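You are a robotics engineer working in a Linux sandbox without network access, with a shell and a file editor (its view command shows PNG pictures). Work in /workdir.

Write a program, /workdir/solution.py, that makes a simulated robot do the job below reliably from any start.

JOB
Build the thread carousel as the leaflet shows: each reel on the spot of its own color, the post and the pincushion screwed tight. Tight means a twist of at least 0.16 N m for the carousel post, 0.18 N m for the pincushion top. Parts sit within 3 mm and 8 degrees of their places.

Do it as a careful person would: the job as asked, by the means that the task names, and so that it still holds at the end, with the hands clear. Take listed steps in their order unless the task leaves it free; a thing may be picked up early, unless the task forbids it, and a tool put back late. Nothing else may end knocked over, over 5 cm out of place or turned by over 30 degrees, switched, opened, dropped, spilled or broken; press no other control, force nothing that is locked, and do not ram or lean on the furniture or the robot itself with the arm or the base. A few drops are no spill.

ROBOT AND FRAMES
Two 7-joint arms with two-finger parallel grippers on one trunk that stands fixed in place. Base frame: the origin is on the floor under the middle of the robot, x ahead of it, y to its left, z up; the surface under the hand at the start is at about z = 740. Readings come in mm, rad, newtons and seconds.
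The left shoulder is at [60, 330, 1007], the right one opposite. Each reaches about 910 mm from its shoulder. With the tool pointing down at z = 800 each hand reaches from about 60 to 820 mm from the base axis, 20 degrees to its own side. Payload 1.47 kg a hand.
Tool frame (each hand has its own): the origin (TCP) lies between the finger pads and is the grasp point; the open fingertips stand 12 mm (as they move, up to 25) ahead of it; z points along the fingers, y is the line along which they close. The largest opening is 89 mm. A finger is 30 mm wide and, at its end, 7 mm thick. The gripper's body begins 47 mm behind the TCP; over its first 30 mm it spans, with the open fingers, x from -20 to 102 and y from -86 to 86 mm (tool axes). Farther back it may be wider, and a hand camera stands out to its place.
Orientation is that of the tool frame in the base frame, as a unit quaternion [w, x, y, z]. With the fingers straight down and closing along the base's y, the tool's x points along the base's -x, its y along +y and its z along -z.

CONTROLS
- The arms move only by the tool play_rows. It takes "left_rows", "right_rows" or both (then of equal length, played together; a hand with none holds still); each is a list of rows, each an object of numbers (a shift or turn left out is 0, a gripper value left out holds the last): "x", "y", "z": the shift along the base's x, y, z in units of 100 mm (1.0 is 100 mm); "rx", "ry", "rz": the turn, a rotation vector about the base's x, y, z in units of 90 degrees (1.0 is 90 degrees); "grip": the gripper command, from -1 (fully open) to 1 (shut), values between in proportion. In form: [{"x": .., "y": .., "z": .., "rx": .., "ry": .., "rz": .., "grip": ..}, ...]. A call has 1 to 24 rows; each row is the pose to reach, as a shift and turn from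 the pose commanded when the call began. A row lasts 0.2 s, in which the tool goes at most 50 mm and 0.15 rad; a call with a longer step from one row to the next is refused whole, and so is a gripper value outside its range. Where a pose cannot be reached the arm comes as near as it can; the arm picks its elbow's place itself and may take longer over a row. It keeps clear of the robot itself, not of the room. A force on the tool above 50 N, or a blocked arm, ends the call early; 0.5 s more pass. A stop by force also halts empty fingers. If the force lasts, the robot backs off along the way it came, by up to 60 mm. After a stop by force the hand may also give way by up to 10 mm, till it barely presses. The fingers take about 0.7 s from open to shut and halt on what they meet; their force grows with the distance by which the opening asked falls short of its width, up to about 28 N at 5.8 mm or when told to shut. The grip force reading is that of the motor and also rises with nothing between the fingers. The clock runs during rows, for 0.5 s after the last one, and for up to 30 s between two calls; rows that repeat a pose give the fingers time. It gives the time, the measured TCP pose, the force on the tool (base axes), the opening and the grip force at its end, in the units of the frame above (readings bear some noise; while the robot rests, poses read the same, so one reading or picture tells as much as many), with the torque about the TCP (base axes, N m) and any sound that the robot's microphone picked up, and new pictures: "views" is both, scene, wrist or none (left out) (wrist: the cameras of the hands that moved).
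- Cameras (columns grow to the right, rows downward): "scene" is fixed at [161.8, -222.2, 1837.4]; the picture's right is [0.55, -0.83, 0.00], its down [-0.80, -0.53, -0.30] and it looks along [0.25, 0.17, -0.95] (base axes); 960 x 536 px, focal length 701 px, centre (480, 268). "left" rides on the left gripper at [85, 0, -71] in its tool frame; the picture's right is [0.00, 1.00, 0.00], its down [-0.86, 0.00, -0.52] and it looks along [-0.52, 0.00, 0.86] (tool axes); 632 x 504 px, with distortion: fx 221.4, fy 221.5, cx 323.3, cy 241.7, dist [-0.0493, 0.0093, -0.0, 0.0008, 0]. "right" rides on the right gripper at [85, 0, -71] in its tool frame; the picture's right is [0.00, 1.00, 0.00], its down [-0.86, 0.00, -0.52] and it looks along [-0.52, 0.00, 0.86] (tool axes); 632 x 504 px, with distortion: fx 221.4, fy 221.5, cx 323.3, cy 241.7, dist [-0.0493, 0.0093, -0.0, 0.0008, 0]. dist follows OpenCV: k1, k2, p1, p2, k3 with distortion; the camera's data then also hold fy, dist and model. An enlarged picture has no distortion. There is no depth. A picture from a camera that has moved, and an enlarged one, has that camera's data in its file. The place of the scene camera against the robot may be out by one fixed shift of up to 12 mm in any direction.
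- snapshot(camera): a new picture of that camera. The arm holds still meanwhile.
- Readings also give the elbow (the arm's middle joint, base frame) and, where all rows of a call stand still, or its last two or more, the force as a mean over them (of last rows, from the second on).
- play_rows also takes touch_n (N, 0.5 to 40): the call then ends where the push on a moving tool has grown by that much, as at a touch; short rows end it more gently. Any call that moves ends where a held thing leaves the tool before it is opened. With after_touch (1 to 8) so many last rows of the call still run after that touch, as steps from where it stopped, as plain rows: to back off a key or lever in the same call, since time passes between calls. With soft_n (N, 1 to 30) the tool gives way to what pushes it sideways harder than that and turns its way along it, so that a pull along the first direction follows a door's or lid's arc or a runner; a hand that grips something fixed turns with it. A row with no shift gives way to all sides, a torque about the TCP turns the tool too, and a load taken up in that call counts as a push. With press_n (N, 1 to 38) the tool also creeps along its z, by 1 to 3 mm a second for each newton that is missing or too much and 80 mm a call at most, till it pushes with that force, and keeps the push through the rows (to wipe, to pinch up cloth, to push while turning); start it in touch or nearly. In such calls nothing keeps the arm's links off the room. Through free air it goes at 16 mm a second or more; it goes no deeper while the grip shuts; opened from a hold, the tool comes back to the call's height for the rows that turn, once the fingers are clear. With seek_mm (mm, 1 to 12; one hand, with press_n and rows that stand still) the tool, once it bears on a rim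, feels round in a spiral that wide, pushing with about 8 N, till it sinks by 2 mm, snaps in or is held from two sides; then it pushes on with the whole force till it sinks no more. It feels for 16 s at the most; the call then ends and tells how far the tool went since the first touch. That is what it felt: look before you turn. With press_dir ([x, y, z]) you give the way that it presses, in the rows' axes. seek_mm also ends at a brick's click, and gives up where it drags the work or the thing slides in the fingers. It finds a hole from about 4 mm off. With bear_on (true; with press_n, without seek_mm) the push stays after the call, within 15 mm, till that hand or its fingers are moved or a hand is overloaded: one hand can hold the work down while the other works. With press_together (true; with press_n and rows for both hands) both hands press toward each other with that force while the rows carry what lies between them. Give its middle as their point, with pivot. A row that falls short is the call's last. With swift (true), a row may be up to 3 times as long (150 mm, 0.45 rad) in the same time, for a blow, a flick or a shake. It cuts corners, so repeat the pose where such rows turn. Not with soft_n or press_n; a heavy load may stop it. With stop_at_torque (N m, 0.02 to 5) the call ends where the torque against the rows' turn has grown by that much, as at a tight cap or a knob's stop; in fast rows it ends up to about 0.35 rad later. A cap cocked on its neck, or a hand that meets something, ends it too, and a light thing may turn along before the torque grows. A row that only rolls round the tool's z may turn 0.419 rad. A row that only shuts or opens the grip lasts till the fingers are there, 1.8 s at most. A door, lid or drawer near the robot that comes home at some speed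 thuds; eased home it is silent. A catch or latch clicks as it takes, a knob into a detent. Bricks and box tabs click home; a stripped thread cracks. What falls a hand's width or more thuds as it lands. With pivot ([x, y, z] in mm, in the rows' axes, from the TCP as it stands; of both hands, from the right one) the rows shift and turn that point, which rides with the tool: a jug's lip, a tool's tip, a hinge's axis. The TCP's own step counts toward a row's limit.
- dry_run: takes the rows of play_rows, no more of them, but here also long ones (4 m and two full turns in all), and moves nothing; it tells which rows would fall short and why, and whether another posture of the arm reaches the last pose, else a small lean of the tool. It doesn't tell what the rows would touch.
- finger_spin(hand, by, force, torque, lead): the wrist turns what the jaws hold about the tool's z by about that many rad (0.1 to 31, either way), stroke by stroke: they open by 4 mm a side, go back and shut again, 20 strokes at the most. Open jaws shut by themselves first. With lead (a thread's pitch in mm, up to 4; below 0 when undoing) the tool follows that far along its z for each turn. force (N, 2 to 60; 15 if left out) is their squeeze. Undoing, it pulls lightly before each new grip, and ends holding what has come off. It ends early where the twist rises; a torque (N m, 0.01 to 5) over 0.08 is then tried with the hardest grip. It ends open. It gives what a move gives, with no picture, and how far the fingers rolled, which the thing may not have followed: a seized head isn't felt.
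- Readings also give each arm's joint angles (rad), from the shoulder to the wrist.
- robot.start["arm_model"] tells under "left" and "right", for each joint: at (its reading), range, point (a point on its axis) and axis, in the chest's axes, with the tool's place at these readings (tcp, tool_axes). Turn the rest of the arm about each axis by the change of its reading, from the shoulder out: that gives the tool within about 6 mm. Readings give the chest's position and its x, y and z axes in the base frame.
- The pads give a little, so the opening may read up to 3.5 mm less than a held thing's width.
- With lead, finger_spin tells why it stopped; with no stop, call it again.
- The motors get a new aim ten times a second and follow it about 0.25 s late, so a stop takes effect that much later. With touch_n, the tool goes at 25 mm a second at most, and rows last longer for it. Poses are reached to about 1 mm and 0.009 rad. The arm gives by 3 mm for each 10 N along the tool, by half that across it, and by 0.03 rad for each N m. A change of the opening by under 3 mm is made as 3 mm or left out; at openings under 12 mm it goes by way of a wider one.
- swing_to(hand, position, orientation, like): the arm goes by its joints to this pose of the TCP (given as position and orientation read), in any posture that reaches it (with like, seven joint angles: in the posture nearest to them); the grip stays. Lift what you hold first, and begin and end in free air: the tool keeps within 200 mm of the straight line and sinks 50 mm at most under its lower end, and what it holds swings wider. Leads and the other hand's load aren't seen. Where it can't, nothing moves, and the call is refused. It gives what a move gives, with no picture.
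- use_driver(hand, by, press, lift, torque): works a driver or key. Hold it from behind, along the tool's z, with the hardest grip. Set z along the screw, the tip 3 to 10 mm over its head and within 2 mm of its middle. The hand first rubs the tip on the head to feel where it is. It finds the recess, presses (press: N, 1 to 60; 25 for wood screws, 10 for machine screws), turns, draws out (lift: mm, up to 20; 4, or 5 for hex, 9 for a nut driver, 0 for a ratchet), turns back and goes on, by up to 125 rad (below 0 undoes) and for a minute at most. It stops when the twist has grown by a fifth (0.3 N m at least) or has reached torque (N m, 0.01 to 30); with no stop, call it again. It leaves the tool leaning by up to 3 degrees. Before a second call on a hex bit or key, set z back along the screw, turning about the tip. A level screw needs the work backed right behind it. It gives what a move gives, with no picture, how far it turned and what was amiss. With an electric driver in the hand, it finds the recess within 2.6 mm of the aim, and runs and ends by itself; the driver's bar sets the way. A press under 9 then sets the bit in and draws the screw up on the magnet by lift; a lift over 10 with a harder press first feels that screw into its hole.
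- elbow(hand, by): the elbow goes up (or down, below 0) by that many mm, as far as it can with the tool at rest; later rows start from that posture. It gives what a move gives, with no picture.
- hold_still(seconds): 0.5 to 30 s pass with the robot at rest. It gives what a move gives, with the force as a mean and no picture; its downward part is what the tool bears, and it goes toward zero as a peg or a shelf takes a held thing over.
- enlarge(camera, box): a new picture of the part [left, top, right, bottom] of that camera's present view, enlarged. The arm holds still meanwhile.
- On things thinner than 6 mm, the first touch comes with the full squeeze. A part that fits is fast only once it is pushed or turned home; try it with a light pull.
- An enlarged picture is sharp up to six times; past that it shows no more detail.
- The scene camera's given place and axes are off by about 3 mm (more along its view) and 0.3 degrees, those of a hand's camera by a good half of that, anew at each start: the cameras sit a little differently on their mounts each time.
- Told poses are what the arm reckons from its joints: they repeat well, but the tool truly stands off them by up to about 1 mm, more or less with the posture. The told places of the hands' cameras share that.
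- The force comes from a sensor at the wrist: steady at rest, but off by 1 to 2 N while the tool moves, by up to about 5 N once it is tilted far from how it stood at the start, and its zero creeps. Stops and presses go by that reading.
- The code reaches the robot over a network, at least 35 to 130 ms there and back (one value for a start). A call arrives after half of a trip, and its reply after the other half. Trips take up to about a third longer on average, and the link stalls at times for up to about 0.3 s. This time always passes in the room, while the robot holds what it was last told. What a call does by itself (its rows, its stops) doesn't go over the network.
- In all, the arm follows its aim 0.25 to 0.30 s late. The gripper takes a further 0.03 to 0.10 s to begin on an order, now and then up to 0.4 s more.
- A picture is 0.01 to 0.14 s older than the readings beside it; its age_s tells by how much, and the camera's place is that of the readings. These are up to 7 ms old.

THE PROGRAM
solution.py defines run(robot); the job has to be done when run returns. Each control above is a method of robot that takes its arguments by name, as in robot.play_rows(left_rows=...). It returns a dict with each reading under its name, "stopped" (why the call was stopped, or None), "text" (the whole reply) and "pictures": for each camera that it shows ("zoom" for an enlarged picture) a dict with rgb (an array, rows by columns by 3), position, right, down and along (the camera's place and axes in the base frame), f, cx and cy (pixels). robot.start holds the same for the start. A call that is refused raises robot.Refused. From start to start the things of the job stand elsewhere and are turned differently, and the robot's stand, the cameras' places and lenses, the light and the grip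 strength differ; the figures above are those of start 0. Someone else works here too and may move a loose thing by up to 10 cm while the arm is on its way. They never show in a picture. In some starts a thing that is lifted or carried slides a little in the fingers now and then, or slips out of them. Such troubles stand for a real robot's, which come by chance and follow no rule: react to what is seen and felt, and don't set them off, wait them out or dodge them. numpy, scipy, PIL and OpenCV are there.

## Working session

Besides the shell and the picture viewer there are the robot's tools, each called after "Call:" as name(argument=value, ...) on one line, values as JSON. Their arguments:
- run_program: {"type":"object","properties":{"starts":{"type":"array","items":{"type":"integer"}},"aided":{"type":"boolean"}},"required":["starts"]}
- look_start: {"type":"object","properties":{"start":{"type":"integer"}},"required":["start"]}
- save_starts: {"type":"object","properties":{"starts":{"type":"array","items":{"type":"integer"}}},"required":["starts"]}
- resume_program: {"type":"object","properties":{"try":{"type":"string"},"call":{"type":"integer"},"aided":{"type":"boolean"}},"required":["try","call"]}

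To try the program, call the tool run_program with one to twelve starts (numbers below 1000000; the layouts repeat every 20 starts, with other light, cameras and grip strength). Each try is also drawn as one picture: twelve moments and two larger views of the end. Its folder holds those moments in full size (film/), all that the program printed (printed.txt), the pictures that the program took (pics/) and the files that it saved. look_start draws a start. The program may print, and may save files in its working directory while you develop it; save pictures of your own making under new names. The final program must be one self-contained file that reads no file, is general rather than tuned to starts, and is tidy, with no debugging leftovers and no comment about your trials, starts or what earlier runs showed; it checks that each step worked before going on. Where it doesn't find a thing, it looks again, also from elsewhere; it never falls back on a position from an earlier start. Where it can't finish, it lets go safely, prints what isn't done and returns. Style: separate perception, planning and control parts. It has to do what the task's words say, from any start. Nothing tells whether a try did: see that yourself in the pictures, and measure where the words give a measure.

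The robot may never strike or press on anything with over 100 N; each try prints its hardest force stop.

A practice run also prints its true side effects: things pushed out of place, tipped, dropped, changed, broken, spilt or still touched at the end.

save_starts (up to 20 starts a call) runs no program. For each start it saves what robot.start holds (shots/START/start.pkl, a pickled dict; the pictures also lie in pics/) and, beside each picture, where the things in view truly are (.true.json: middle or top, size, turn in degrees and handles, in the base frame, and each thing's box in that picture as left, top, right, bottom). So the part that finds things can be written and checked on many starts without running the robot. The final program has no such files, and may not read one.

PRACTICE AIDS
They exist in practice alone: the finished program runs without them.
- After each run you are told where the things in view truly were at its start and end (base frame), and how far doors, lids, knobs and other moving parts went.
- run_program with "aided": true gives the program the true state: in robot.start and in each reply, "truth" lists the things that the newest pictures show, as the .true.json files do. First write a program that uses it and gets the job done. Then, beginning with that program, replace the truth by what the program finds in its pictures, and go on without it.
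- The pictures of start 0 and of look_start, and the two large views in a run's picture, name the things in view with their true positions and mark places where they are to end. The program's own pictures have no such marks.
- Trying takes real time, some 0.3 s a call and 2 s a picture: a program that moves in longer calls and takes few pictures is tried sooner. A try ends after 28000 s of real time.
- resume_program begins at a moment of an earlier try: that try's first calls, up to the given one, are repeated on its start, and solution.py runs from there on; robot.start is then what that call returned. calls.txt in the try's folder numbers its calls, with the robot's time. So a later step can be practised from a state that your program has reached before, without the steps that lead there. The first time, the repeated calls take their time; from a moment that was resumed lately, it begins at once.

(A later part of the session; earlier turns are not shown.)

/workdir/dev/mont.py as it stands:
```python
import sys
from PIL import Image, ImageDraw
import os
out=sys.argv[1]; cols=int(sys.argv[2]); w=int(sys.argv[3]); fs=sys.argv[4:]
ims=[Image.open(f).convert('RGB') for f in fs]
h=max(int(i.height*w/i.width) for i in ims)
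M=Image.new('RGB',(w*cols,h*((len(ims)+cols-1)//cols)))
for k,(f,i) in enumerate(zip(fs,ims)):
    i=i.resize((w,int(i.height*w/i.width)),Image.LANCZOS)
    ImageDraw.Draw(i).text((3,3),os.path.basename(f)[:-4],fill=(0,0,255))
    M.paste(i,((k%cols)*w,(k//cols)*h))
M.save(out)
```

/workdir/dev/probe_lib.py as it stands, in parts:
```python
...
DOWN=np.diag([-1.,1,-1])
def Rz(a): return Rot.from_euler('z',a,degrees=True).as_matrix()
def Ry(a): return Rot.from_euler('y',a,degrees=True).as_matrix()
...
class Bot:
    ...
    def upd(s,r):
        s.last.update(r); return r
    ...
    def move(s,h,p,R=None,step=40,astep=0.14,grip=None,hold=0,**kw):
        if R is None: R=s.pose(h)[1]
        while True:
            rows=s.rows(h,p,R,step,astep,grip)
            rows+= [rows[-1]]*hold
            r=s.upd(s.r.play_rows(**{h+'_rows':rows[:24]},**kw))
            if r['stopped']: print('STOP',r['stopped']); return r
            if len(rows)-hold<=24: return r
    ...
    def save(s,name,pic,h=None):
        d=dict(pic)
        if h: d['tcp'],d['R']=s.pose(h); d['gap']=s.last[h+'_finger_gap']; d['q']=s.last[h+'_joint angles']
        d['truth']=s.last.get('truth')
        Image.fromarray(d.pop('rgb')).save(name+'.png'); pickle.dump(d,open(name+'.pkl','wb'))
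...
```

```bash
cd /workdir; cat runs/006_start0/printed.txt | sed 's/  */ /g'
```

```text
z10
[[-0.1 -0.4 -0.3 0. 0.4 0.5]
 [-0.2 0.4 0.2 0.1 -0.2 0. ]
 [ 0.1 -0.1 0.1 0.6 0.4 -0.3]
 [-0.3 0.1 -0.5 -0.7 0. 0. ]
 [-0.1 -0.4 -0.2 -0.3 -0.2 -0.1]
 [ 0. 0.3 -0.7 -0.8 -0.4 -0.3]]
diag
[[ 0.1 0.1 0.3 0.2 0.1 0.3]
 [ 0. 0.2 0.1 0.1 0.3 0.1]
 [ 0.1 0.3 0.3 0.1 0.3 0.3]
 [-0.2 0.3 0. -0.1 -0.2 0.1]
 [-0.5 0.1 0.1 0.5 0.1 -0.1]
 [-0.2 -0.1 -0.3 -0.1 -0.5 0.3]]
-diag
[[ 0. 0. 0.5 0.4 0.1 0. ]
 [ 0.1 -0.1 0.3 0.4 0.1 0.2]
 [-0.2 0.1 -0.1 0.4 0.2 0.3]
 [ 0. 0. 0.2 0.3 0.3 0.2]
 [-0.1 0. 0.1 -0.1 0. 0.2]
 [ 0. -0.1 -0.1 0.2 0.5 -0.3]]
diag hold
[[ 0. 0.1 -0.3 -0.2]
 [ 0.2 0.3 0.4 0.2]
 [ 0.2 0.3 0.3 0.1]
 [ 0. -0.2 0.2 0.2]
 [ 0. -0.1 0.1 0.1]
 [ 0.1 -0.3 -0.4 -0.4]]
z slow
[[ 0.4 0.4 0.2 0. ]
 [ 0. 0. 0.1 -0.1]
 [-0.1 -0.1 0.1 -0.5]
 [ 0.2 0.4 0.4 0.1]
 [ 0.1 0.2 0.2 0.1]
 [-0.2 -0.3 0. -0.4]]
decay
[[ 0.1 -0.3 -0.4 0.3]
 [ 0.2 0. 0.1 0.1]
 [-0.1 -0.4 0.2 0.5]
 [ 0.2 0.1 -0.2 -0.1]
 [-0.5 -0.7 0.2 -0.1]
 [ 0.1 -0.3 -0.5 -0.4]]
ramp 0
[[ 0.1 0.4 0.3 0.6 0.6 1.1 1.2 1.5 1.5 1.7]
 [ 0. 0.2 -0.1 0.1 -0.1 0.2 -0.1 0. -0.3 0. ]
 [ 0.4 0. 0.1 0. 0.2 0.6 -0.3 -0.3 -0.1 0.1]
 [ 0. 0.5 0.9 0.5 0.9 1.1 1.4 1.4 2.1 2.4]
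 [ 0.2 -0.1 0.3 -0.1 0.1 0.1 0.3 0.2 0.4 0.2]
 [-0.3 0.3 -0.5 -0.4 -0.5 -0.3 -0.5 0. 0.2 0.3]]
ramp 1
[[ 2.2 2. 1.9 1.8 2.1 2.2 2. 2. 2.2 1.9]
 [ 0.3 0.4 0.4 0.6 1.2 1. 1.2 1.1 1.3 1.9]
 [-0.2 -0.2 -0.1 -0.3 -0.2 -0.4 0. 0.2 0.1 -0.1]
 [ 2.1 2.2 2.1 2.1 1.9 1.7 1.8 1.5 2.2 2.2]
 [ 0.2 0.6 0.8 0.3 1.4 1.3 1.3 1.6 1.7 2. ]
 [ 0.1 0. 0.7 -0.2 0.7 0.2 0.2 0.3 -0.1 -0.3]]
ramp 2
[[1.9 2.3 2.3 1.8 1.8 2.1 1.6 1.7 1.8 2. ]
 [1.7 2.1 2. 2.1 2.2 2.3 2.4 1.6 2.2 2.3]
 [0.2 0.6 0.6 0.8 0.9 1.3 0.9 1.5 1.5 1.9]
 [2. 1.9 2. 2.5 2.1 1.7 1.8 2.2 2.2 1.9]
 [1.8 2.1 1.8 2.2 2.2 1.9 1.6 2.1 1.9 2.1]
 [0.1 0.2 0.1 0.7 0.9 1.1 1.1 1.1 1.4 2.3]]
down
[[ 2. 2.1 1.8 1.9 2. 1.8 1.9 1.8 2.2 1.8 1.8 2.3 2.1 2.1 2.4]
 [ 2.3 2.2 2.6 2.4 2.4 2.5 2.3 2.4 2.1 2.7 2.6 1.8 1.7 1.6 1.7]
 [ -0.2 -2.5 -4.3 -6.5 -8.4 -10.6 -12.2 -13.6 -16.1 -18.2 -20.4 -22.4 -24.2 -26.4 -28.3]
 [ 1.8 2.1 2.1 1.9 1.7 1.7 1.9 1.7 1.7 1.5 1.6 1.9 1.9 2. 1.9]
 [ 2.2 2. 2.2 2.2 1.9 1.9 1.9 2.1 1.7 1.7 1.6 2. 1.9 2.2 1.7]
 [ 0.1 -1.9 -4.1 -6. -8.2 -10.3 -12.2 -14.4 -16.4 -18.7 -20.4 -22.6 -23.6 -26. -28.5]]
down touch
[[ 2.2 2. 2.1 2.1 1.8 1.9 1.9 1.9 1.7 1.9]
 [ 1.9 2.3 1.8 2.1 2.3 2.4 2.2 2.2 2.2 2.4]
 [-30.6 -34.2 -37.6 -39.6 -43.1 -46.1 -49.3 -52. -55.1 -58. ]
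 [ 2. 2. 1.8 2.1 2.5 2.4 2.6 2.4 2.4 2.4]
 [ 1.7 1.9 1.6 2. 1.9 1.8 1.7 1.7 1.7 1.7]
 [-31.5 -34.4 -37.5 -40. -43.3 -46.1 -49. -52.2 -55.2 -58.2]]
 
```

```bash
cd /workdir
cat > dev/p5.py <<'EOF'
def run(robot):
    b=Bot(robot)
    def box(h,bx,name):
        r=b.upd(robot.enlarge(camera=h,box=bx)); b.save(name,r['pictures']['zoom'],h)
    b.move('right',[360,-480,1000],Rz(-90)@DOWN,step=48)
    for h,s in (('left',1),('right',-1)):
        for k,(x,y) in enumerate([(480,40),(480,260),(440,480)]):
            b.move(h,[x,s*y,1000],Rz(s*90)@DOWN,step=48)
            box(h,[60,40,360,279],f's{h[0]}{k}a'); box(h,[286,40,586,279],f's{h[0]}{k}b')
        if h=='left':
            b.move(h,[470,100,1020],Rz(10)@Ry(-20)@DOWN,step=48)
            box(h,[100,100,400,339],'leaf')
            b.move(h,[360,480,1000],Rz(90)@DOWN,step=48)
    print(' '*3000)
EOF
cat dev/probe_lib.py dev/p5.py > solution.py
```

```text
(no output)
```

Call:
run_program(starts=[0,1,2,3,4,5,6,7,8,9], aided=true)

```text
start 0: the program ran to its end; ended at 28 s after 22 calls; force stops 0; side effects: none; picture: runs/007_start0/film.png
truly, at the start (base frame, mm): quilting thread reel middle [309.0, 149.0, 763.0], turned 75.0 degrees; quilting thread reel middle [318.0, 232.0, 763.0], turned -160.0 degrees; quilting thread reel middle [597.0, -3.0, 763.0], turned -96.0 degrees; quilting thread reel middle [490.0, 245.0, 763.0], turned -105.0 degrees; quilting thread reel middle [595.0, 115.0, 763.0], turned 108.0 degrees; quilting thread reel middle [419.0, 112.0, 763.0], turned 150.0 degrees; quilting thread reel middle [255.0, 326.0, 763.0], turned 91.0 degrees; quilting thread reel middle [392.0, 205.0, 763.0], turned -23.0 degrees; upper tier middle [458.0, -273.0, 751.0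], turned -88.0 degrees; brass thimble middle [321.0, 86.0, 751.0], turned -130.0 degrees; wound bobbin middle [275.0, -348.0, 746.0], turned 22.0 degrees; wound bobbin middle [360.0, -287.0, 746.0], turned -101.0 degrees; brass thimble middle [511.0, 134.0, 751.0], turned 144.0 degrees; wound bobbin middle [279.0, -245.0, 746.0], turned 97.0 degrees; wound bobbin middle [586.0, -244.0, 746.0], turned -73.0 degrees; ribbon roll middle [414.0, -524.0, 750.0], turned 158.0 degrees
truly, at the end (base frame, mm): quilting thread reel middle [309.0, 149.0, 763.0], turned 75.0 degrees; quilting thread reel middle [318.0, 232.0, 763.0], turned -160.0 degrees; quilting thread reel middle [597.0, -3.0, 763.0], turned -96.0 degrees; quilting thread reel middle [490.0, 245.0, 763.0], turned -105.0 degrees; quilting thread reel middle [595.0, 115.0, 763.0], turned 108.0 degrees; quilting thread reel middle [419.0, 112.0, 763.0], turned 150.0 degrees; quilting thread reel middle [255.0, 326.0, 763.0], turned 91.0 degrees; quilting thread reel middle [392.0, 205.0, 763.0], turned -23.0 degrees; upper tier middle [458.0, -273.0, 751.0], turned -88.0 degrees; brass thimble middle [321.0, 86.0, 751.0], turned -130.0 degrees; wound bobbin middle [275.0, -348.0, 746.0], turned 22.0 degrees; wound bobbin middle [360.0, -287.0, 746.0], turned -101.0 degrees; brass thimble middle [511.0, 134.0, 751.0], turned 144.0 degrees; wound bobbin middle [279.0, -245.0, 746.0], turned 97.0 degrees; wound bobbin middle [586.0, -244.0, 746.0], turned -73.0 degrees; ribbon roll middle [414.0, -524.0, 750.0], turned 158.0 degrees

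start 1: the program ran to its end; ended at 26 s after 22 calls; force stops 0; side effects: none; picture: runs/007_start1/film.png
truly, at the start (base frame, mm): quilting thread reel middle [476.0, 185.0, 763.0], turned -138.0 degrees; quilting thread reel middle [323.0, 186.0, 763.0], turned -102.0 degrees; quilting thread reel middle [252.0, 298.0, 763.0], turned 42.0 degrees; quilting thread reel middle [384.0, 218.0, 763.0], turned 149.0 degrees; quilting thread reel middle [262.0, 213.0, 763.0], turned 123.0 degrees; quilting thread reel middle [341.0, 304.0, 763.0], turned 173.0 degrees; quilting thread reel middle [454.0, 325.0, 763.0], turned 139.0 degrees; quilting thread reel middle [582.0, 92.0, 763.0], turned 118.0 degrees; upper tier middle [440.0, -227.0, 751.0], turned 116.0 degrees; brass thimble middle [556.0, -237.0, 751.0], turned 132.0 degrees; wound bobbin middle [503.0, -465.0, 746.0], turned -143.0 degrees; wound bobbin middle [299.0, -197.0, 746.0], turned 107.0 degrees; brass thimble middle [594.0, -121.0, 751.0], turned 27.0 degrees; wound bobbin middle [543.0, -343.0, 746.0], turned 166.0 degrees; wound bobbin middle [406.0, -351.0, 746.0], turned 153.0 degrees; ribbon roll middle [251.0, -330.0, 750.0], turned -111.0 degrees
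truly, at the end (base frame, mm): quilting thread reel middle [476.0, 185.0, 763.0], turned -138.0 degrees; quilting thread reel middle [323.0, 186.0, 763.0], turned -102.0 degrees; quilting thread reel middle [252.0, 298.0, 763.0], turned 42.0 degrees; quilting thread reel middle [384.0, 218.0, 763.0], turned 149.0 degrees; quilting thread reel middle [262.0, 213.0, 763.0], turned 123.0 degrees; quilting thread reel middle [341.0, 304.0, 763.0], turned 173.0 degrees; quilting thread reel middle [454.0, 325.0, 763.0], turned 139.0 degrees; quilting thread reel middle [582.0, 92.0, 763.0], turned 118.0 degrees; upper tier middle [440.0, -227.0, 751.0], turned 116.0 degrees; brass thimble middle [556.0, -237.0, 751.0], turned 132.0 degrees; wound bobbin middle [503.0, -465.0, 746.0], turned -143.0 degrees; wound bobbin middle [299.0, -197.0, 746.0], turned 107.0 degrees; brass thimble middle [594.0, -121.0, 751.0], turned 27.0 degrees; wound bobbin middle [543.0, -343.0, 746.0], turned 166.0 degrees; wound bobbin middle [406.0, -351.0, 746.0], turned 153.0 degrees; ribbon roll middle [251.0, -330.0, 750.0], turned -111.0 degrees

start 2: the program ran to its end; ended at 27 s after 22 calls; force stops 0; side effects: none; picture: runs/007_start2/film.png
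truly, at the start (base frame, mm): quilting thread reel middle [657.0, 276.0, 763.0], turned 63.0 degrees; quilting thread reel middle [368.0, 492.0, 763.0], turned 54.0 degrees; quilting thread reel middle [628.0, 334.0, 763.0], turned -108.0 degrees; quilting thread reel middle [329.0, 220.0, 763.0], turned -42.0 degrees; quilting thread reel middle [615.0, 98.0, 763.0], turned -172.0 degrees; quilting thread reel middle [673.0, 423.0, 763.0], turned -163.0 degrees; quilting thread reel middle [372.0, 433.0, 763.0], turned 122.0 degrees; quilting thread reel middle [287.0, 354.0, 763.0], turned -146.0 degrees; upper tier middle [597.0, -104.0, 751.0], turned 143.0 degrees; brass thimble middle [415.0, -182.0, 751.0], turned 109.0 degrees; wound bobbin middle [439.0, -143.0, 746.0], turned 175.0 degrees; wound bobbin middle [474.0, -314.0, 746.0], turned -105.0 degrees; brass thimble middle [465.0, -253.0, 751.0], turned -20.0 degrees; wound bobbin middle [626.0, 32.0, 746.0], turned 31.0 degrees; wound bobbin middle [622.0, -304.0, 746.0], turned -64.0 degrees; ribbon roll middle [306.0, 39.0, 750.0], turned 113.0 degrees
truly, at the end (base frame, mm): quilting thread reel middle [657.0, 276.0, 763.0], turned 63.0 degrees; quilting thread reel middle [368.0, 492.0, 763.0], turned 54.0 degrees; quilting thread reel middle [628.0, 334.0, 763.0], turned -108.0 degrees; quilting thread reel middle [329.0, 220.0, 763.0], turned -42.0 degrees; quilting thread reel middle [615.0, 98.0, 763.0], turned -172.0 degrees; quilting thread reel middle [673.0, 423.0, 763.0], turned -163.0 degrees; quilting thread reel middle [372.0, 433.0, 763.0], turned 122.0 degrees; quilting thread reel middle [287.0, 354.0, 763.0], turned -146.0 degrees; upper tier middle [597.0, -104.0, 751.0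], turned 143.0 degrees; brass thimble middle [415.0, -182.0, 751.0], turned 109.0 degrees; wound bobbin middle [439.0, -143.0, 746.0], turned 175.0 degrees; wound bobbin middle [474.0, -314.0, 746.0], turned -105.0 degrees; brass thimble middle [465.0, -253.0, 751.0], turned -20.0 degrees; wound bobbin middle [626.0, 32.0, 746.0], turned 31.0 degrees; wound bobbin middle [622.0, -304.0, 746.0], turned -64.0 degrees; ribbon roll middle [306.0, 39.0, 750.0], turned 113.0 degrees

start 3: the program ran to its end; ended at 22 s after 22 calls; force stops 0; side effects: none; picture: runs/007_start3/film.png
truly, at the start (base frame, mm): quilting thread reel middle [337.0, 291.0, 763.0], turned 107.0 degrees; quilting thread reel middle [605.0, 165.0, 763.0], turned -149.0 degrees; quilting thread reel middle [458.0, 282.0, 763.0], turned 137.0 degrees; quilting thread reel middle [284.0, 179.0, 763.0], turned -78.0 degrees; quilting thread reel middle [358.0, -251.0, 763.0], turned 179.0 degrees; quilting thread reel middle [271.0, 111.0, 763.0], turned -179.0 degrees; quilting thread reel middle [532.0, 206.0, 763.0], turned 144.0 degrees; quilting thread reel middle [618.0, -62.0, 763.0], turned -177.0 degrees; upper tier middle [467.0, -320.0, 751.0], turned -83.0 degrees; brass thimble middle [237.0, 4.0, 751.0], turned 86.0 degrees; wound bobbin middle [397.0, -494.0, 746.0], turned -116.0 degrees; wound bobbin middle [410.0, -566.0, 746.0], turned 20.0 degrees; brass thimble middle [405.0, -452.0, 751.0], turned 82.0 degrees; wound bobbin middle [303.0, -279.0, 746.0], turned 82.0 degrees; wound bobbin middle [264.0, -232.0, 746.0], turned -139.0 degrees; ribbon roll middle [272.0, -441.0, 750.0], turned 42.0 degrees
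truly, at the end (base frame, mm): quilting thread reel middle [337.0, 291.0, 763.0], turned 107.0 degrees; quilting thread reel middle [605.0, 165.0, 763.0], turned -149.0 degrees; quilting thread reel middle [458.0, 282.0, 763.0], turned 137.0 degrees; quilting thread reel middle [284.0, 179.0, 763.0], turned -78.0 degrees; quilting thread reel middle [358.0, -251.0, 763.0], turned 179.0 degrees; quilting thread reel middle [271.0, 111.0, 763.0], turned -179.0 degrees; quilting thread reel middle [532.0, 206.0, 763.0], turned 144.0 degrees; quilting thread reel middle [618.0, -62.0, 763.0], turned -177.0 degrees; upper tier middle [467.0, -320.0, 751.0], turned -83.0 degrees; brass thimble middle [237.0, 4.0, 751.0], turned 86.0 degrees; wound bobbin middle [397.0, -494.0, 746.0], turned -116.0 degrees; wound bobbin middle [410.0, -566.0, 746.0], turned 20.0 degrees; brass thimble middle [405.0, -452.0, 751.0], turned 82.0 degrees; wound bobbin middle [303.0, -279.0, 746.0], turned 82.0 degrees; wound bobbin middle [264.0, -232.0, 746.0], turned -139.0 degrees; ribbon roll middle [272.0, -441.0, 750.0], turned 42.0 degrees

start 4: the program ran to its end; ended at 27 s after 22 calls; force stops 0; side effects: none; picture: runs/007_start4/film.png
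truly, at the start (base frame, mm): quilting thread reel middle [499.0, 316.0, 763.0], turned -180.0 degrees; quilting thread reel middle [547.0, 209.0, 763.0], turned -72.0 degrees; quilting thread reel middle [277.0, 507.0, 763.0], turned 156.0 degrees; quilting thread reel middle [337.0, 295.0, 763.0], turned -33.0 degrees; quilting thread reel middle [230.0, 125.0, 763.0], turned -59.0 degrees; quilting thread reel middle [265.0, 36.0, 763.0], turned -80.0 degrees; quilting thread reel middle [354.0, 496.0, 763.0], turned -39.0 degrees; quilting thread reel middle [414.0, 385.0, 763.0], turned -36.0 degrees; upper tier middle [444.0, -193.0, 751.0], turned 103.0 degrees; brass thimble middle [254.0, -279.0, 751.0], turned -142.0 degrees; wound bobbin middle [252.0, -177.0, 746.0], turned 133.0 degrees; wound bobbin middle [288.0, 113.0, 746.0], turned 174.0 degrees; brass thimble middle [453.0, -85.0, 751.0], turned 157.0 degrees; wound bobbin middle [333.0, -246.0, 746.0], turned -141.0 degrees; wound bobbin middle [602.0, -239.0, 746.0], turned 47.0 degrees; ribbon roll middle [250.0, -375.0, 750.0], turned 138.0 degrees
truly, at the end (base frame, mm): quilting thread reel middle [499.0, 316.0, 763.0], turned -180.0 degrees; quilting thread reel middle [547.0, 209.0, 763.0], turned -72.0 degrees; quilting thread reel middle [277.0, 507.0, 763.0], turned 156.0 degrees; quilting thread reel middle [337.0, 295.0, 763.0], turned -33.0 degrees; quilting thread reel middle [230.0, 125.0, 763.0], turned -59.0 degrees; quilting thread reel middle [265.0, 36.0, 763.0], turned -80.0 degrees; quilting thread reel middle [354.0, 496.0, 763.0], turned -39.0 degrees; quilting thread reel middle [414.0, 385.0, 763.0], turned -36.0 degrees; upper tier middle [444.0, -193.0,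 751.0], turned 103.0 degrees; brass thimble middle [254.0, -279.0, 751.0], turned -142.0 degrees; wound bobbin middle [252.0, -177.0, 746.0], turned 133.0 degrees; wound bobbin middle [288.0, 113.0, 746.0], turned 174.0 degrees; brass thimble middle [453.0, -85.0, 751.0], turned 157.0 degrees; wound bobbin middle [333.0, -246.0, 746.0], turned -141.0 degrees; wound bobbin middle [602.0, -239.0, 746.0], turned 47.0 degrees; ribbon roll middle [250.0, -375.0, 750.0], turned 138.0 degrees

start 5: the program ran to its end; ended at 21 s after 22 calls; force stops 0; side effects: none; picture: runs/007_start5/film.png
truly, at the start (base frame, mm): quilting thread reel middle [602.0, 272.0, 763.0], turned -132.0 degrees; quilting thread reel middle [543.0, 122.0, 763.0], turned -69.0 degrees; quilting thread reel middle [263.0, 258.0, 763.0], turned -85.0 degrees; quilting thread reel middle [340.0, 129.0, 763.0], turned -130.0 degrees; quilting thread reel middle [606.0, 74.0, 763.0], turned 101.0 degrees; quilting thread reel middle [350.0, 281.0, 763.0], turned -60.0 degrees; quilting thread reel middle [251.0, 148.0, 763.0], turned 88.0 degrees; quilting thread reel middle [567.0, -2.0, 763.0], turned 167.0 degrees; upper tier middle [559.0, -484.0, 751.0], turned 34.0 degrees; brass thimble middle [402.0, 114.0, 751.0], turned -81.0 degrees; wound bobbin middle [242.0, -99.0, 746.0], turned -2.0 degrees; wound bobbin middle [531.0, -209.0, 746.0], turned 74.0 degrees; brass thimble middle [278.0, -141.0, 751.0], turned 140.0 degrees; wound bobbin middle [240.0, -471.0, 746.0], turned 20.0 degrees; wound bobbin middle [261.0, -296.0, 746.0], turned 5.0 degrees; ribbon roll middle [336.0, -204.0, 750.0], turned 80.0 degrees
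truly, at the end (base frame, mm): quilting thread reel middle [602.0, 272.0, 763.0], turned -132.0 degrees; quilting thread reel middle [543.0, 122.0, 763.0], turned -69.0 degrees; quilting thread reel middle [263.0, 258.0, 763.0], turned -85.0 degrees; quilting thread reel middle [340.0, 129.0, 763.0], turned -130.0 degrees; quilting thread reel middle [606.0, 74.0, 763.0], turned 101.0 degrees; quilting thread reel middle [350.0, 281.0, 763.0], turned -60.0 degrees; quilting thread reel middle [251.0, 148.0, 763.0], turned 88.0 degrees; quilting thread reel middle [567.0, -2.0, 763.0], turned 167.0 degrees; upper tier middle [559.0, -484.0, 751.0], turned 34.0 degrees; brass thimble middle [402.0, 114.0, 751.0], turned -81.0 degrees; wound bobbin middle [242.0, -99.0, 746.0], turned -2.0 degrees; wound bobbin middle [531.0, -209.0, 746.0], turned 74.0 degrees; brass thimble middle [278.0, -141.0, 751.0], turned 140.0 degrees; wound bobbin middle [240.0, -471.0, 746.0], turned 20.0 degrees; wound bobbin middle [261.0, -296.0, 746.0], turned 5.0 degrees; ribbon roll middle [336.0, -204.0, 750.0], turned 80.0 degrees

start 6: the program ran to its end; ended at 27 s after 22 calls; force stops 0; side effects: none; picture: runs/007_start6/film.png
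truly, at the start (base frame, mm): quilting thread reel middle [462.0, 274.0, 763.0], turned 21.0 degrees; quilting thread reel middle [371.0, 253.0, 763.0], turned 75.0 degrees; quilting thread reel middle [419.0, 374.0, 763.0], turned -131.0 degrees; quilting thread reel middle [238.0, 60.0, 763.0], turned 130.0 degrees; quilting thread reel middle [589.0, 195.0, 763.0], turned 101.0 degrees; quilting thread reel middle [467.0, 201.0, 763.0], turned 134.0 degrees; quilting thread reel middle [403.0, 453.0, 763.0], turned -88.0 degrees; quilting thread reel middle [578.0, 468.0, 763.0], turned 74.0 degrees; upper tier middle [490.0, -143.0, 751.0], turned -100.0 degrees; brass thimble middle [339.0, -147.0, 751.0], turned 177.0 degrees; wound bobbin middle [385.0, -279.0, 746.0], turned 33.0 degrees; wound bobbin middle [559.0, -263.0, 746.0], turned 47.0 degrees; brass thimble middle [426.0, -416.0, 751.0], turned 90.0 degrees; wound bobbin middle [373.0, -85.0, 746.0], turned 91.0 degrees; wound bobbin middle [640.0, -104.0, 746.0], turned -30.0 degrees; ribbon roll middle [414.0, -351.0, 750.0], turned -128.0 degrees
truly, at the end (base frame, mm): quilting thread reel middle [462.0, 274.0, 763.0], turned 21.0 degrees; quilting thread reel middle [371.0, 253.0, 763.0], turned 75.0 degrees; quilting thread reel middle [419.0, 374.0, 763.0], turned -131.0 degrees; quilting thread reel middle [238.0, 60.0, 763.0], turned 130.0 degrees; quilting thread reel middle [589.0, 195.0, 763.0], turned 101.0 degrees; quilting thread reel middle [467.0, 201.0, 763.0], turned 134.0 degrees; quilting thread reel middle [403.0, 453.0, 763.0], turned -88.0 degrees; quilting thread reel middle [578.0, 468.0, 763.0], turned 74.0 degrees; upper tier middle [490.0, -143.0, 751.0],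 turned -100.0 degrees; brass thimble middle [339.0, -147.0, 751.0], turned 177.0 degrees; wound bobbin middle [385.0, -279.0, 746.0], turned 33.0 degrees; wound bobbin middle [559.0, -263.0, 746.0], turned 47.0 degrees; brass thimble middle [426.0, -416.0, 751.0], turned 90.0 degrees; wound bobbin middle [373.0, -85.0, 746.0], turned 91.0 degrees; wound bobbin middle [640.0, -104.0, 746.0], turned -30.0 degrees; ribbon roll middle [414.0, -351.0, 750.0], turned -128.0 degrees

start 7: the program ran to its end; ended at 27 s after 22 calls; force stops 0; side effects: none; picture: runs/007_start7/film.png
truly, at the start (base frame, mm): quilting thread reel middle [392.0, 265.0, 763.0], turned 9.0 degrees; quilting thread reel middle [606.0, 262.0, 763.0], turned -134.0 degrees; quilting thread reel middle [644.0, -77.0, 763.0], turned -18.0 degrees; quilting thread reel middle [307.0, 276.0, 763.0], turned -56.0 degrees; quilting thread reel middle [385.0, 193.0, 763.0], turned -103.0 degrees; quilting thread reel middle [435.0, 425.0, 763.0], turned 75.0 degrees; quilting thread reel middle [369.0, 325.0, 763.0], turned -35.0 degrees; quilting thread reel middle [508.0, 401.0, 763.0], turned 164.0 degrees; upper tier middle [465.0, -137.0, 751.0], turned 2.0 degrees; brass thimble middle [614.0, -126.0, 751.0], turned 159.0 degrees; wound bobbin middle [369.0, -432.0, 746.0], turned -6.0 degrees; wound bobbin middle [729.0, -184.0, 746.0], turned 151.0 degrees; brass thimble middle [331.0, -43.0, 751.0], turned -137.0 degrees; wound bobbin middle [426.0, -286.0, 746.0], turned 179.0 degrees; wound bobbin middle [633.0, 16.0, 746.0], turned -88.0 degrees; ribbon roll middle [346.0, -157.0, 750.0], turned 0.0 degrees
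truly, at the end (base frame, mm): quilting thread reel middle [392.0, 265.0, 763.0], turned 9.0 degrees; quilting thread reel middle [606.0, 262.0, 763.0], turned -134.0 degrees; quilting thread reel middle [644.0, -77.0, 763.0], turned -18.0 degrees; quilting thread reel middle [307.0, 276.0, 763.0], turned -56.0 degrees; quilting thread reel middle [385.0, 193.0, 763.0], turned -103.0 degrees; quilting thread reel middle [435.0, 425.0, 763.0], turned 75.0 degrees; quilting thread reel middle [369.0, 325.0, 763.0], turned -35.0 degrees; quilting thread reel middle [508.0, 401.0, 763.0], turned 164.0 degrees; upper tier middle [465.0, -137.0, 751.0], turned 2.0 degrees; brass thimble middle [614.0, -126.0, 751.0], turned 159.0 degrees; wound bobbin middle [369.0, -432.0, 746.0], turned -6.0 degrees; wound bobbin middle [729.0, -184.0, 746.0], turned 151.0 degrees; brass thimble middle [331.0, -43.0, 751.0], turned -137.0 degrees; wound bobbin middle [426.0, -286.0, 746.0], turned 179.0 degrees; wound bobbin middle [633.0, 16.0, 746.0], turned -88.0 degrees; ribbon roll middle [346.0, -157.0, 750.0], turned 0.0 degrees

start 8: the program ran to its end; ended at 28 s after 22 calls; force stops 0; side effects: none; picture: runs/007_start8/film.png
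truly, at the start (base frame, mm): quilting thread reel middle [238.0, 204.0, 763.0], turned 122.0 degrees; quilting thread reel middle [512.0, 202.0, 763.0], turned -24.0 degrees; quilting thread reel middle [392.0, 269.0, 763.0], turned 148.0 degrees; quilting thread reel middle [451.0, 111.0, 763.0], turned -134.0 degrees; quilting thread reel middle [601.0, -10.0, 763.0], turned 179.0 degrees; quilting thread reel middle [500.0, 283.0, 763.0], turned 176.0 degrees; quilting thread reel middle [409.0, 339.0, 763.0], turned 119.0 degrees; quilting thread reel middle [267.0, 366.0, 763.0], turned -45.0 degrees; upper tier middle [478.0, -249.0, 751.0], turned 112.0 degrees; brass thimble middle [353.0, 111.0, 751.0], turned 98.0 degrees; wound bobbin middle [256.0, -299.0, 746.0], turned -77.0 degrees; wound bobbin middle [264.0, -226.0, 746.0], turned 36.0 degrees; brass thimble middle [281.0, 56.0, 751.0], turned -81.0 degrees; wound bobbin middle [590.0, -161.0, 746.0], turned -169.0 degrees; wound bobbin middle [345.0, -384.0, 746.0], turned 68.0 degrees; ribbon roll middle [508.0, -394.0, 750.0], turned -117.0 degrees
truly, at the end (base frame, mm): quilting thread reel middle [238.0, 204.0, 763.0], turned 122.0 degrees; quilting thread reel middle [512.0, 202.0, 763.0], turned -24.0 degrees; quilting thread reel middle [392.0, 269.0, 763.0], turned 148.0 degrees; quilting thread reel middle [451.0, 111.0, 763.0], turned -134.0 degrees; quilting thread reel middle [601.0, -10.0, 763.0], turned 179.0 degrees; quilting thread reel middle [500.0, 283.0, 763.0], turned 176.0 degrees; quilting thread reel middle [409.0, 339.0, 763.0], turned 119.0 degrees; quilting thread reel middle [267.0, 366.0, 763.0], turned -45.0 degrees; upper tier middle [478.0, -249.0, 751.0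], turned 112.0 degrees; brass thimble middle [353.0, 111.0, 751.0], turned 98.0 degrees; wound bobbin middle [256.0, -299.0, 746.0], turned -77.0 degrees; wound bobbin middle [264.0, -226.0, 746.0], turned 36.0 degrees; brass thimble middle [281.0, 56.0, 751.0], turned -81.0 degrees; wound bobbin middle [590.0, -161.0, 746.0], turned -169.0 degrees; wound bobbin middle [345.0, -384.0, 746.0], turned 68.0 degrees; ribbon roll middle [508.0, -394.0, 750.0], turned -117.0 degrees

start 9: the program ran to its end; ended at 27 s after 22 calls; force stops 0; side effects: none; picture: runs/007_start9/film.png
truly, at the start (base frame, mm): quilting thread reel middle [244.0, 459.0, 763.0], turned -96.0 degrees; quilting thread reel middle [336.0, 198.0, 763.0], turned 147.0 degrees; quilting thread reel middle [546.0, 317.0, 763.0], turned 67.0 degrees; quilting thread reel middle [319.0, 348.0, 763.0], turned -143.0 degrees; quilting thread reel middle [404.0, 225.0, 763.0], turned 85.0 degrees; quilting thread reel middle [591.0, 116.0, 763.0], turned 163.0 degrees; quilting thread reel middle [441.0, 337.0, 763.0], turned -38.0 degrees; quilting thread reel middle [383.0, 301.0, 763.0], turned 64.0 degrees; upper tier middle [438.0, -144.0, 751.0], turned 8.0 degrees; brass thimble middle [310.0, -152.0, 751.0], turned 51.0 degrees; wound bobbin middle [547.0, -137.0, 746.0], turned -25.0 degrees; wound bobbin middle [312.0, -220.0, 746.0], turned -101.0 degrees; brass thimble middle [257.0, -90.0, 751.0], turned -103.0 degrees; wound bobbin middle [422.0, -304.0, 746.0], turned -51.0 degrees; wound bobbin middle [491.0, -334.0, 746.0], turned -71.0 degrees; ribbon roll middle [662.0, -257.0, 750.0], turned -112.0 degrees
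truly, at the end (base frame, mm): quilting thread reel middle [244.0, 459.0, 763.0], turned -96.0 degrees; quilting thread reel middle [336.0, 198.0, 763.0], turned 147.0 degrees; quilting thread reel middle [546.0, 317.0, 763.0], turned 67.0 degrees; quilting thread reel middle [319.0, 348.0, 763.0], turned -143.0 degrees; quilting thread reel middle [404.0, 225.0, 763.0], turned 85.0 degrees; quilting thread reel middle [591.0, 116.0, 763.0], turned 163.0 degrees; quilting thread reel middle [441.0, 337.0, 763.0], turned -38.0 degrees; quilting thread reel middle [383.0, 301.0, 763.0], turned 64.0 degrees; upper tier middle [438.0, -144.0, 751.0], turned 8.0 degrees; brass thimble middle [310.0, -152.0, 751.0], turned 51.0 degrees; wound bobbin middle [547.0, -137.0, 746.0], turned -25.0 degrees; wound bobbin middle [312.0, -220.0, 746.0], turned -101.0 degrees; brass thimble middle [257.0, -90.0, 751.0], turned -103.0 degrees; wound bobbin middle [422.0, -304.0, 746.0], turned -51.0 degrees; wound bobbin middle [491.0, -334.0, 746.0], turned -71.0 degrees; ribbon roll middle [662.0, -257.0, 750.0], turned -112.0 degrees
```

```bash
cd /workdir; ls runs; cd runs/*_start3; python3 ../../dev/mont.py ../../tmp/m.png 4 470 sl0a.png sl0b.png sr0a.png sr0b.png sl1a.png sl1b.png sr1a.png sr1b.png sl2a.png sl2b.png sr2a.png sr2b.png leaf.png
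```

```text
002_start9
003_start0
004_start0
005_start0
006_start0
007_start0
007_start1
007_start2
007_start3
007_start4
007_start5
007_start6
007_start7
007_start8
007_start9
```

View /workdir/tmp/m.png

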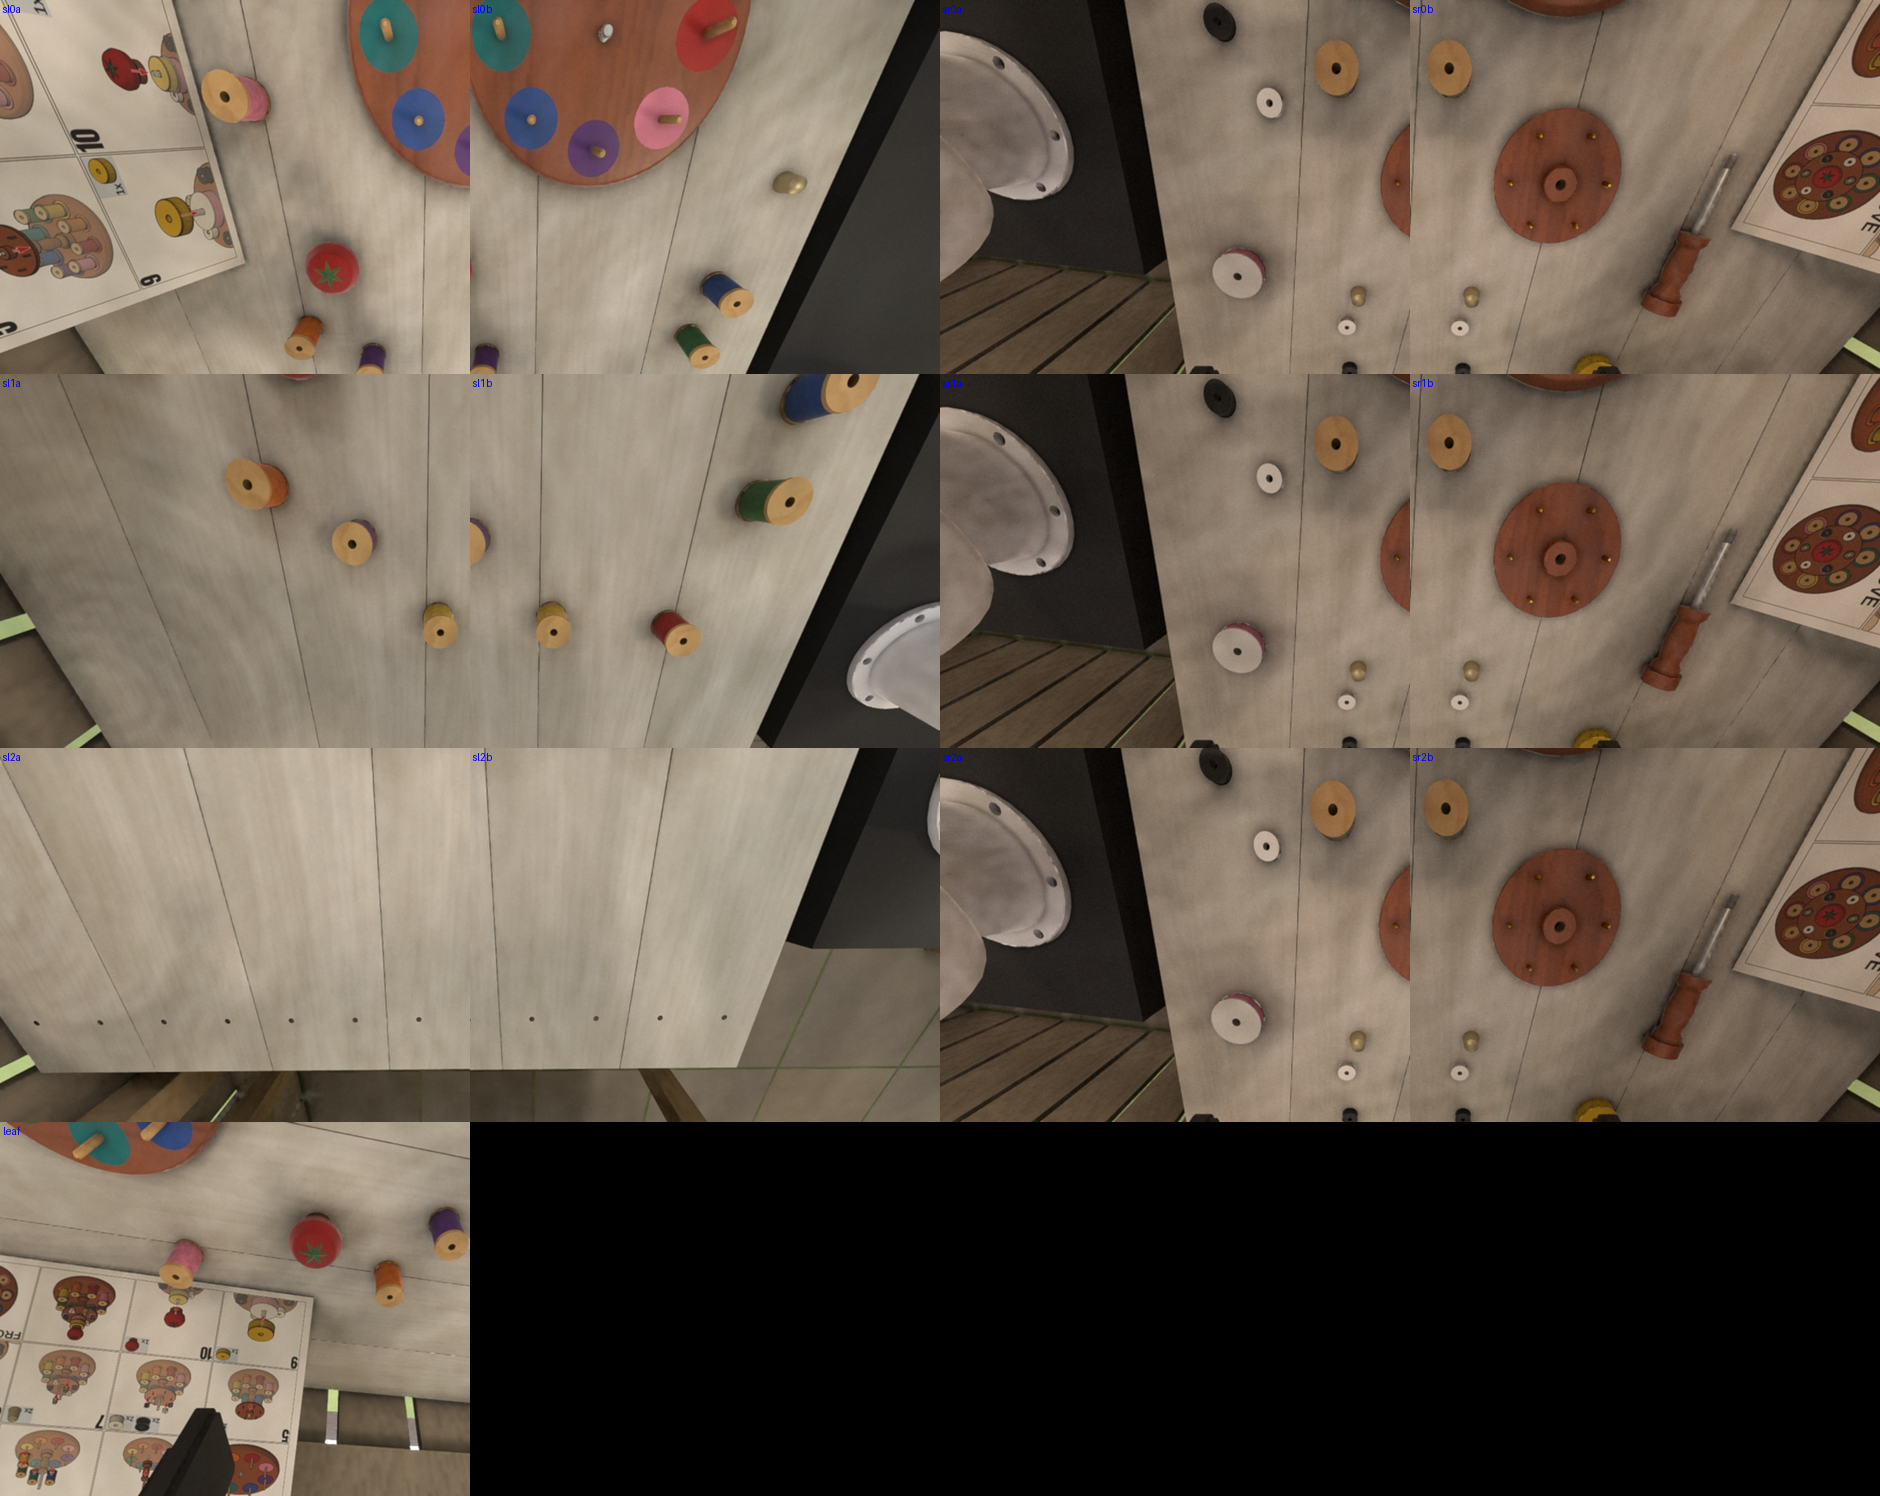

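```bash
cd /workdir; for i in 0 1 2 3 4 5 6 7 8 9; do echo "== $i"; sed 's/  */ /g' runs/007_start$i/printed.txt | cut -c1-400; done; python3 - <<'EOF'
import pickle
for i in (3,5):
  s=pickle.load(open(f'shots/{i}/start.pkl','rb')); print(s['right_joint angles'],s['right_elbow'],s['left_joint angles'])
  for n in ('sr0a','sr1a','sr2a','sl2a'):
    d=pickle.load(open(f'runs/007_start{i}/{n}.pkl','rb')); print(d['tcp'],d['q'])
for i in range(20):
  s=pickle.load(open(f'shots/{i}/start.pkl','rb')); print(i,s['left_joint angles'],s['right_joint angles'])
EOF
```

```text
== 0
 
== 1
 
== 2
 
== 3
 
== 4
 
== 5
 
== 6
 
== 7
 
== 8
 
== 9
 
[-1.026, -0.812, 0.454, 2.403, 0.326, 1.501, 2.417] [-14.1, -164.0, 1243.0] [0.717, 0.091, 0.154, 1.576, -0.014, 1.477, -2.271]
[ 386.  -366.5 1004.1] [-2.489, -1.998, 0.449, 2.201, 1.211, 2.702, 3.061]
[ 385.9 -366.6 1004.3] [-2.491, -1.995, 0.452, 2.201, 1.211, 2.704, 3.061]
[ 387.5 -371.4 1004.2] [-2.499, -1.991, 0.459, 2.196, 1.22, 2.697, 3.068]
[439.6 480.  999.9] [0.222, -0.264, -0.543, 2.178, -0.147, 1.197, -1.829]
[-1.08, -0.408, 0.885, 2.014, 0.316, 1.403, 2.85] [54.8, -235.2, 1288.9] [0.745, -0.141, -0.25, 2.112, -0.037, 1.168, -2.63]
[ 377.8 -415.5  999.5] [-2.639, -2.012, 0.454, 2.21, 1.225, 2.704, 3.061]
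[ 377.8 -415.4  999.5] [-2.639, -2.009, 0.456, 2.21, 1.225, 2.704, 3.061]
[ 378.2 -417.   999.7] [-2.641, -2.009, 0.459, 2.208, 1.229, 2.702, 3.061]
[439.5 479.7 999.7] [0.375, -0.295, -0.679, 2.178, -0.192, 1.203, -1.778]
0 [0.754, -0.29, -0.108, 1.995, -0.031, 1.435, -2.487] [1.222, -0.489, -0.93, 2.173, -0.403, 1.299, -2.676]
1 [0.717, -0.131, -0.204, 1.96, -0.028, 1.311, -2.62] [1.412, -0.511, -0.841, 2.129, -0.38, 1.384, -2.428]
2 [1.648, -0.457, -1.227, 2.089, -0.454, 1.248, -2.527] [1.379, -0.593, -0.77, 2.042, -0.4, 1.552, -2.431]
3 [0.717, 0.091, 0.154, 1.576, -0.014, 1.477, -2.271] [-1.026, -0.812, 0.454, 2.403, 0.326, 1.501, 2.417]
4 [0.756, -0.291, -0.11, 1.981, -0.031, 1.452, -2.489] [1.421, -0.489, -0.871, 2.178, -0.38, 1.312, -2.428]
5 [0.745, -0.141, -0.25, 2.112, -0.037, 1.168, -2.63] [-1.08, -0.408, 0.885, 2.014, 0.316, 1.403, 2.85]
6 [0.71, -0.141, -0.208, 2.03, -0.031, 1.25, -2.627] [1.401, -0.433, -1.15, 2.138, -0.421, 1.22, -2.702]
7 [0.7, -0.192, -0.225, 2.082, -0.045, 1.248, -2.649] [1.491, -0.41, -0.885, 2.023, -0.319, 1.395, -2.436]
8 [0.597, -0.105, 0.136, 1.796, 0.01, 1.447, -2.412] [-1.459, 0.728, 1.805, 1.974, -0.714, 1.419, -2.59]
9 [1.351, -0.356, -1.141, 2.126, -0.349, 1.192, -2.773] [0.956, -0.178, -0.443, 2.023, -0.079, 1.281, -2.599]
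10 [0.632, -0.176, 0.059, 1.983, 0.01, 1.333, -2.454] [1.246, -0.881, -0.675, 2.204, -0.506, 1.679, -2.426]
11 [0.545, 0.176, 0.175, 1.47, -0.031, 1.497, -2.423] [-1.276, -0.36, 0.84, 2.204, 0.284, 1.199, 2.566]
12 [0.499, 0.014, 0.087, 1.969, -0.002, 1.159, -2.555] [1.121, -0.759, -0.857, 2.269, -0.553, 1.45, -2.646]
13 [0.695, -0.169, -0.222, 2.152, -0.04, 1.155, -2.649] [1.401, -0.543, -0.791, 2.021, -0.377, 1.527, -2.436]
14 [0.44, 0.08, 0.215, 1.702, -0.017, 1.361, -2.484] [1.028, -0.726, -0.684, 2.19, -0.433, 1.557, -2.655]
15 [0.595, -0.187, -0.405, 2.093, -0.079, 1.222, -2.918] [0.532, -0.077, 0.003, 1.916, 0.0, 1.3, -2.604]
16 [0.686, -0.209, -0.236, 2.19, -0.052, 1.155, -2.667] [1.456, -0.298, -0.878, 2.039, -0.236, 1.304, -2.478]
17 [0.695, -0.173, -0.223, 2.142, -0.042, 1.169, -2.649] [1.295, -0.716, -0.735, 2.173, -0.457, 1.545, -2.429]
18 [1.173, -0.714, -0.672, 2.21, -0.421, 1.531, -2.492] [0.463, -0.07, 0.073, 1.951, 0.005, 1.26, -2.608]
19 [0.686, -0.271, -0.243, 2.011, -0.065, 1.395, -2.679] [1.749, -0.538, -1.51, 1.916, -0.559, 1.306, -2.73]
```

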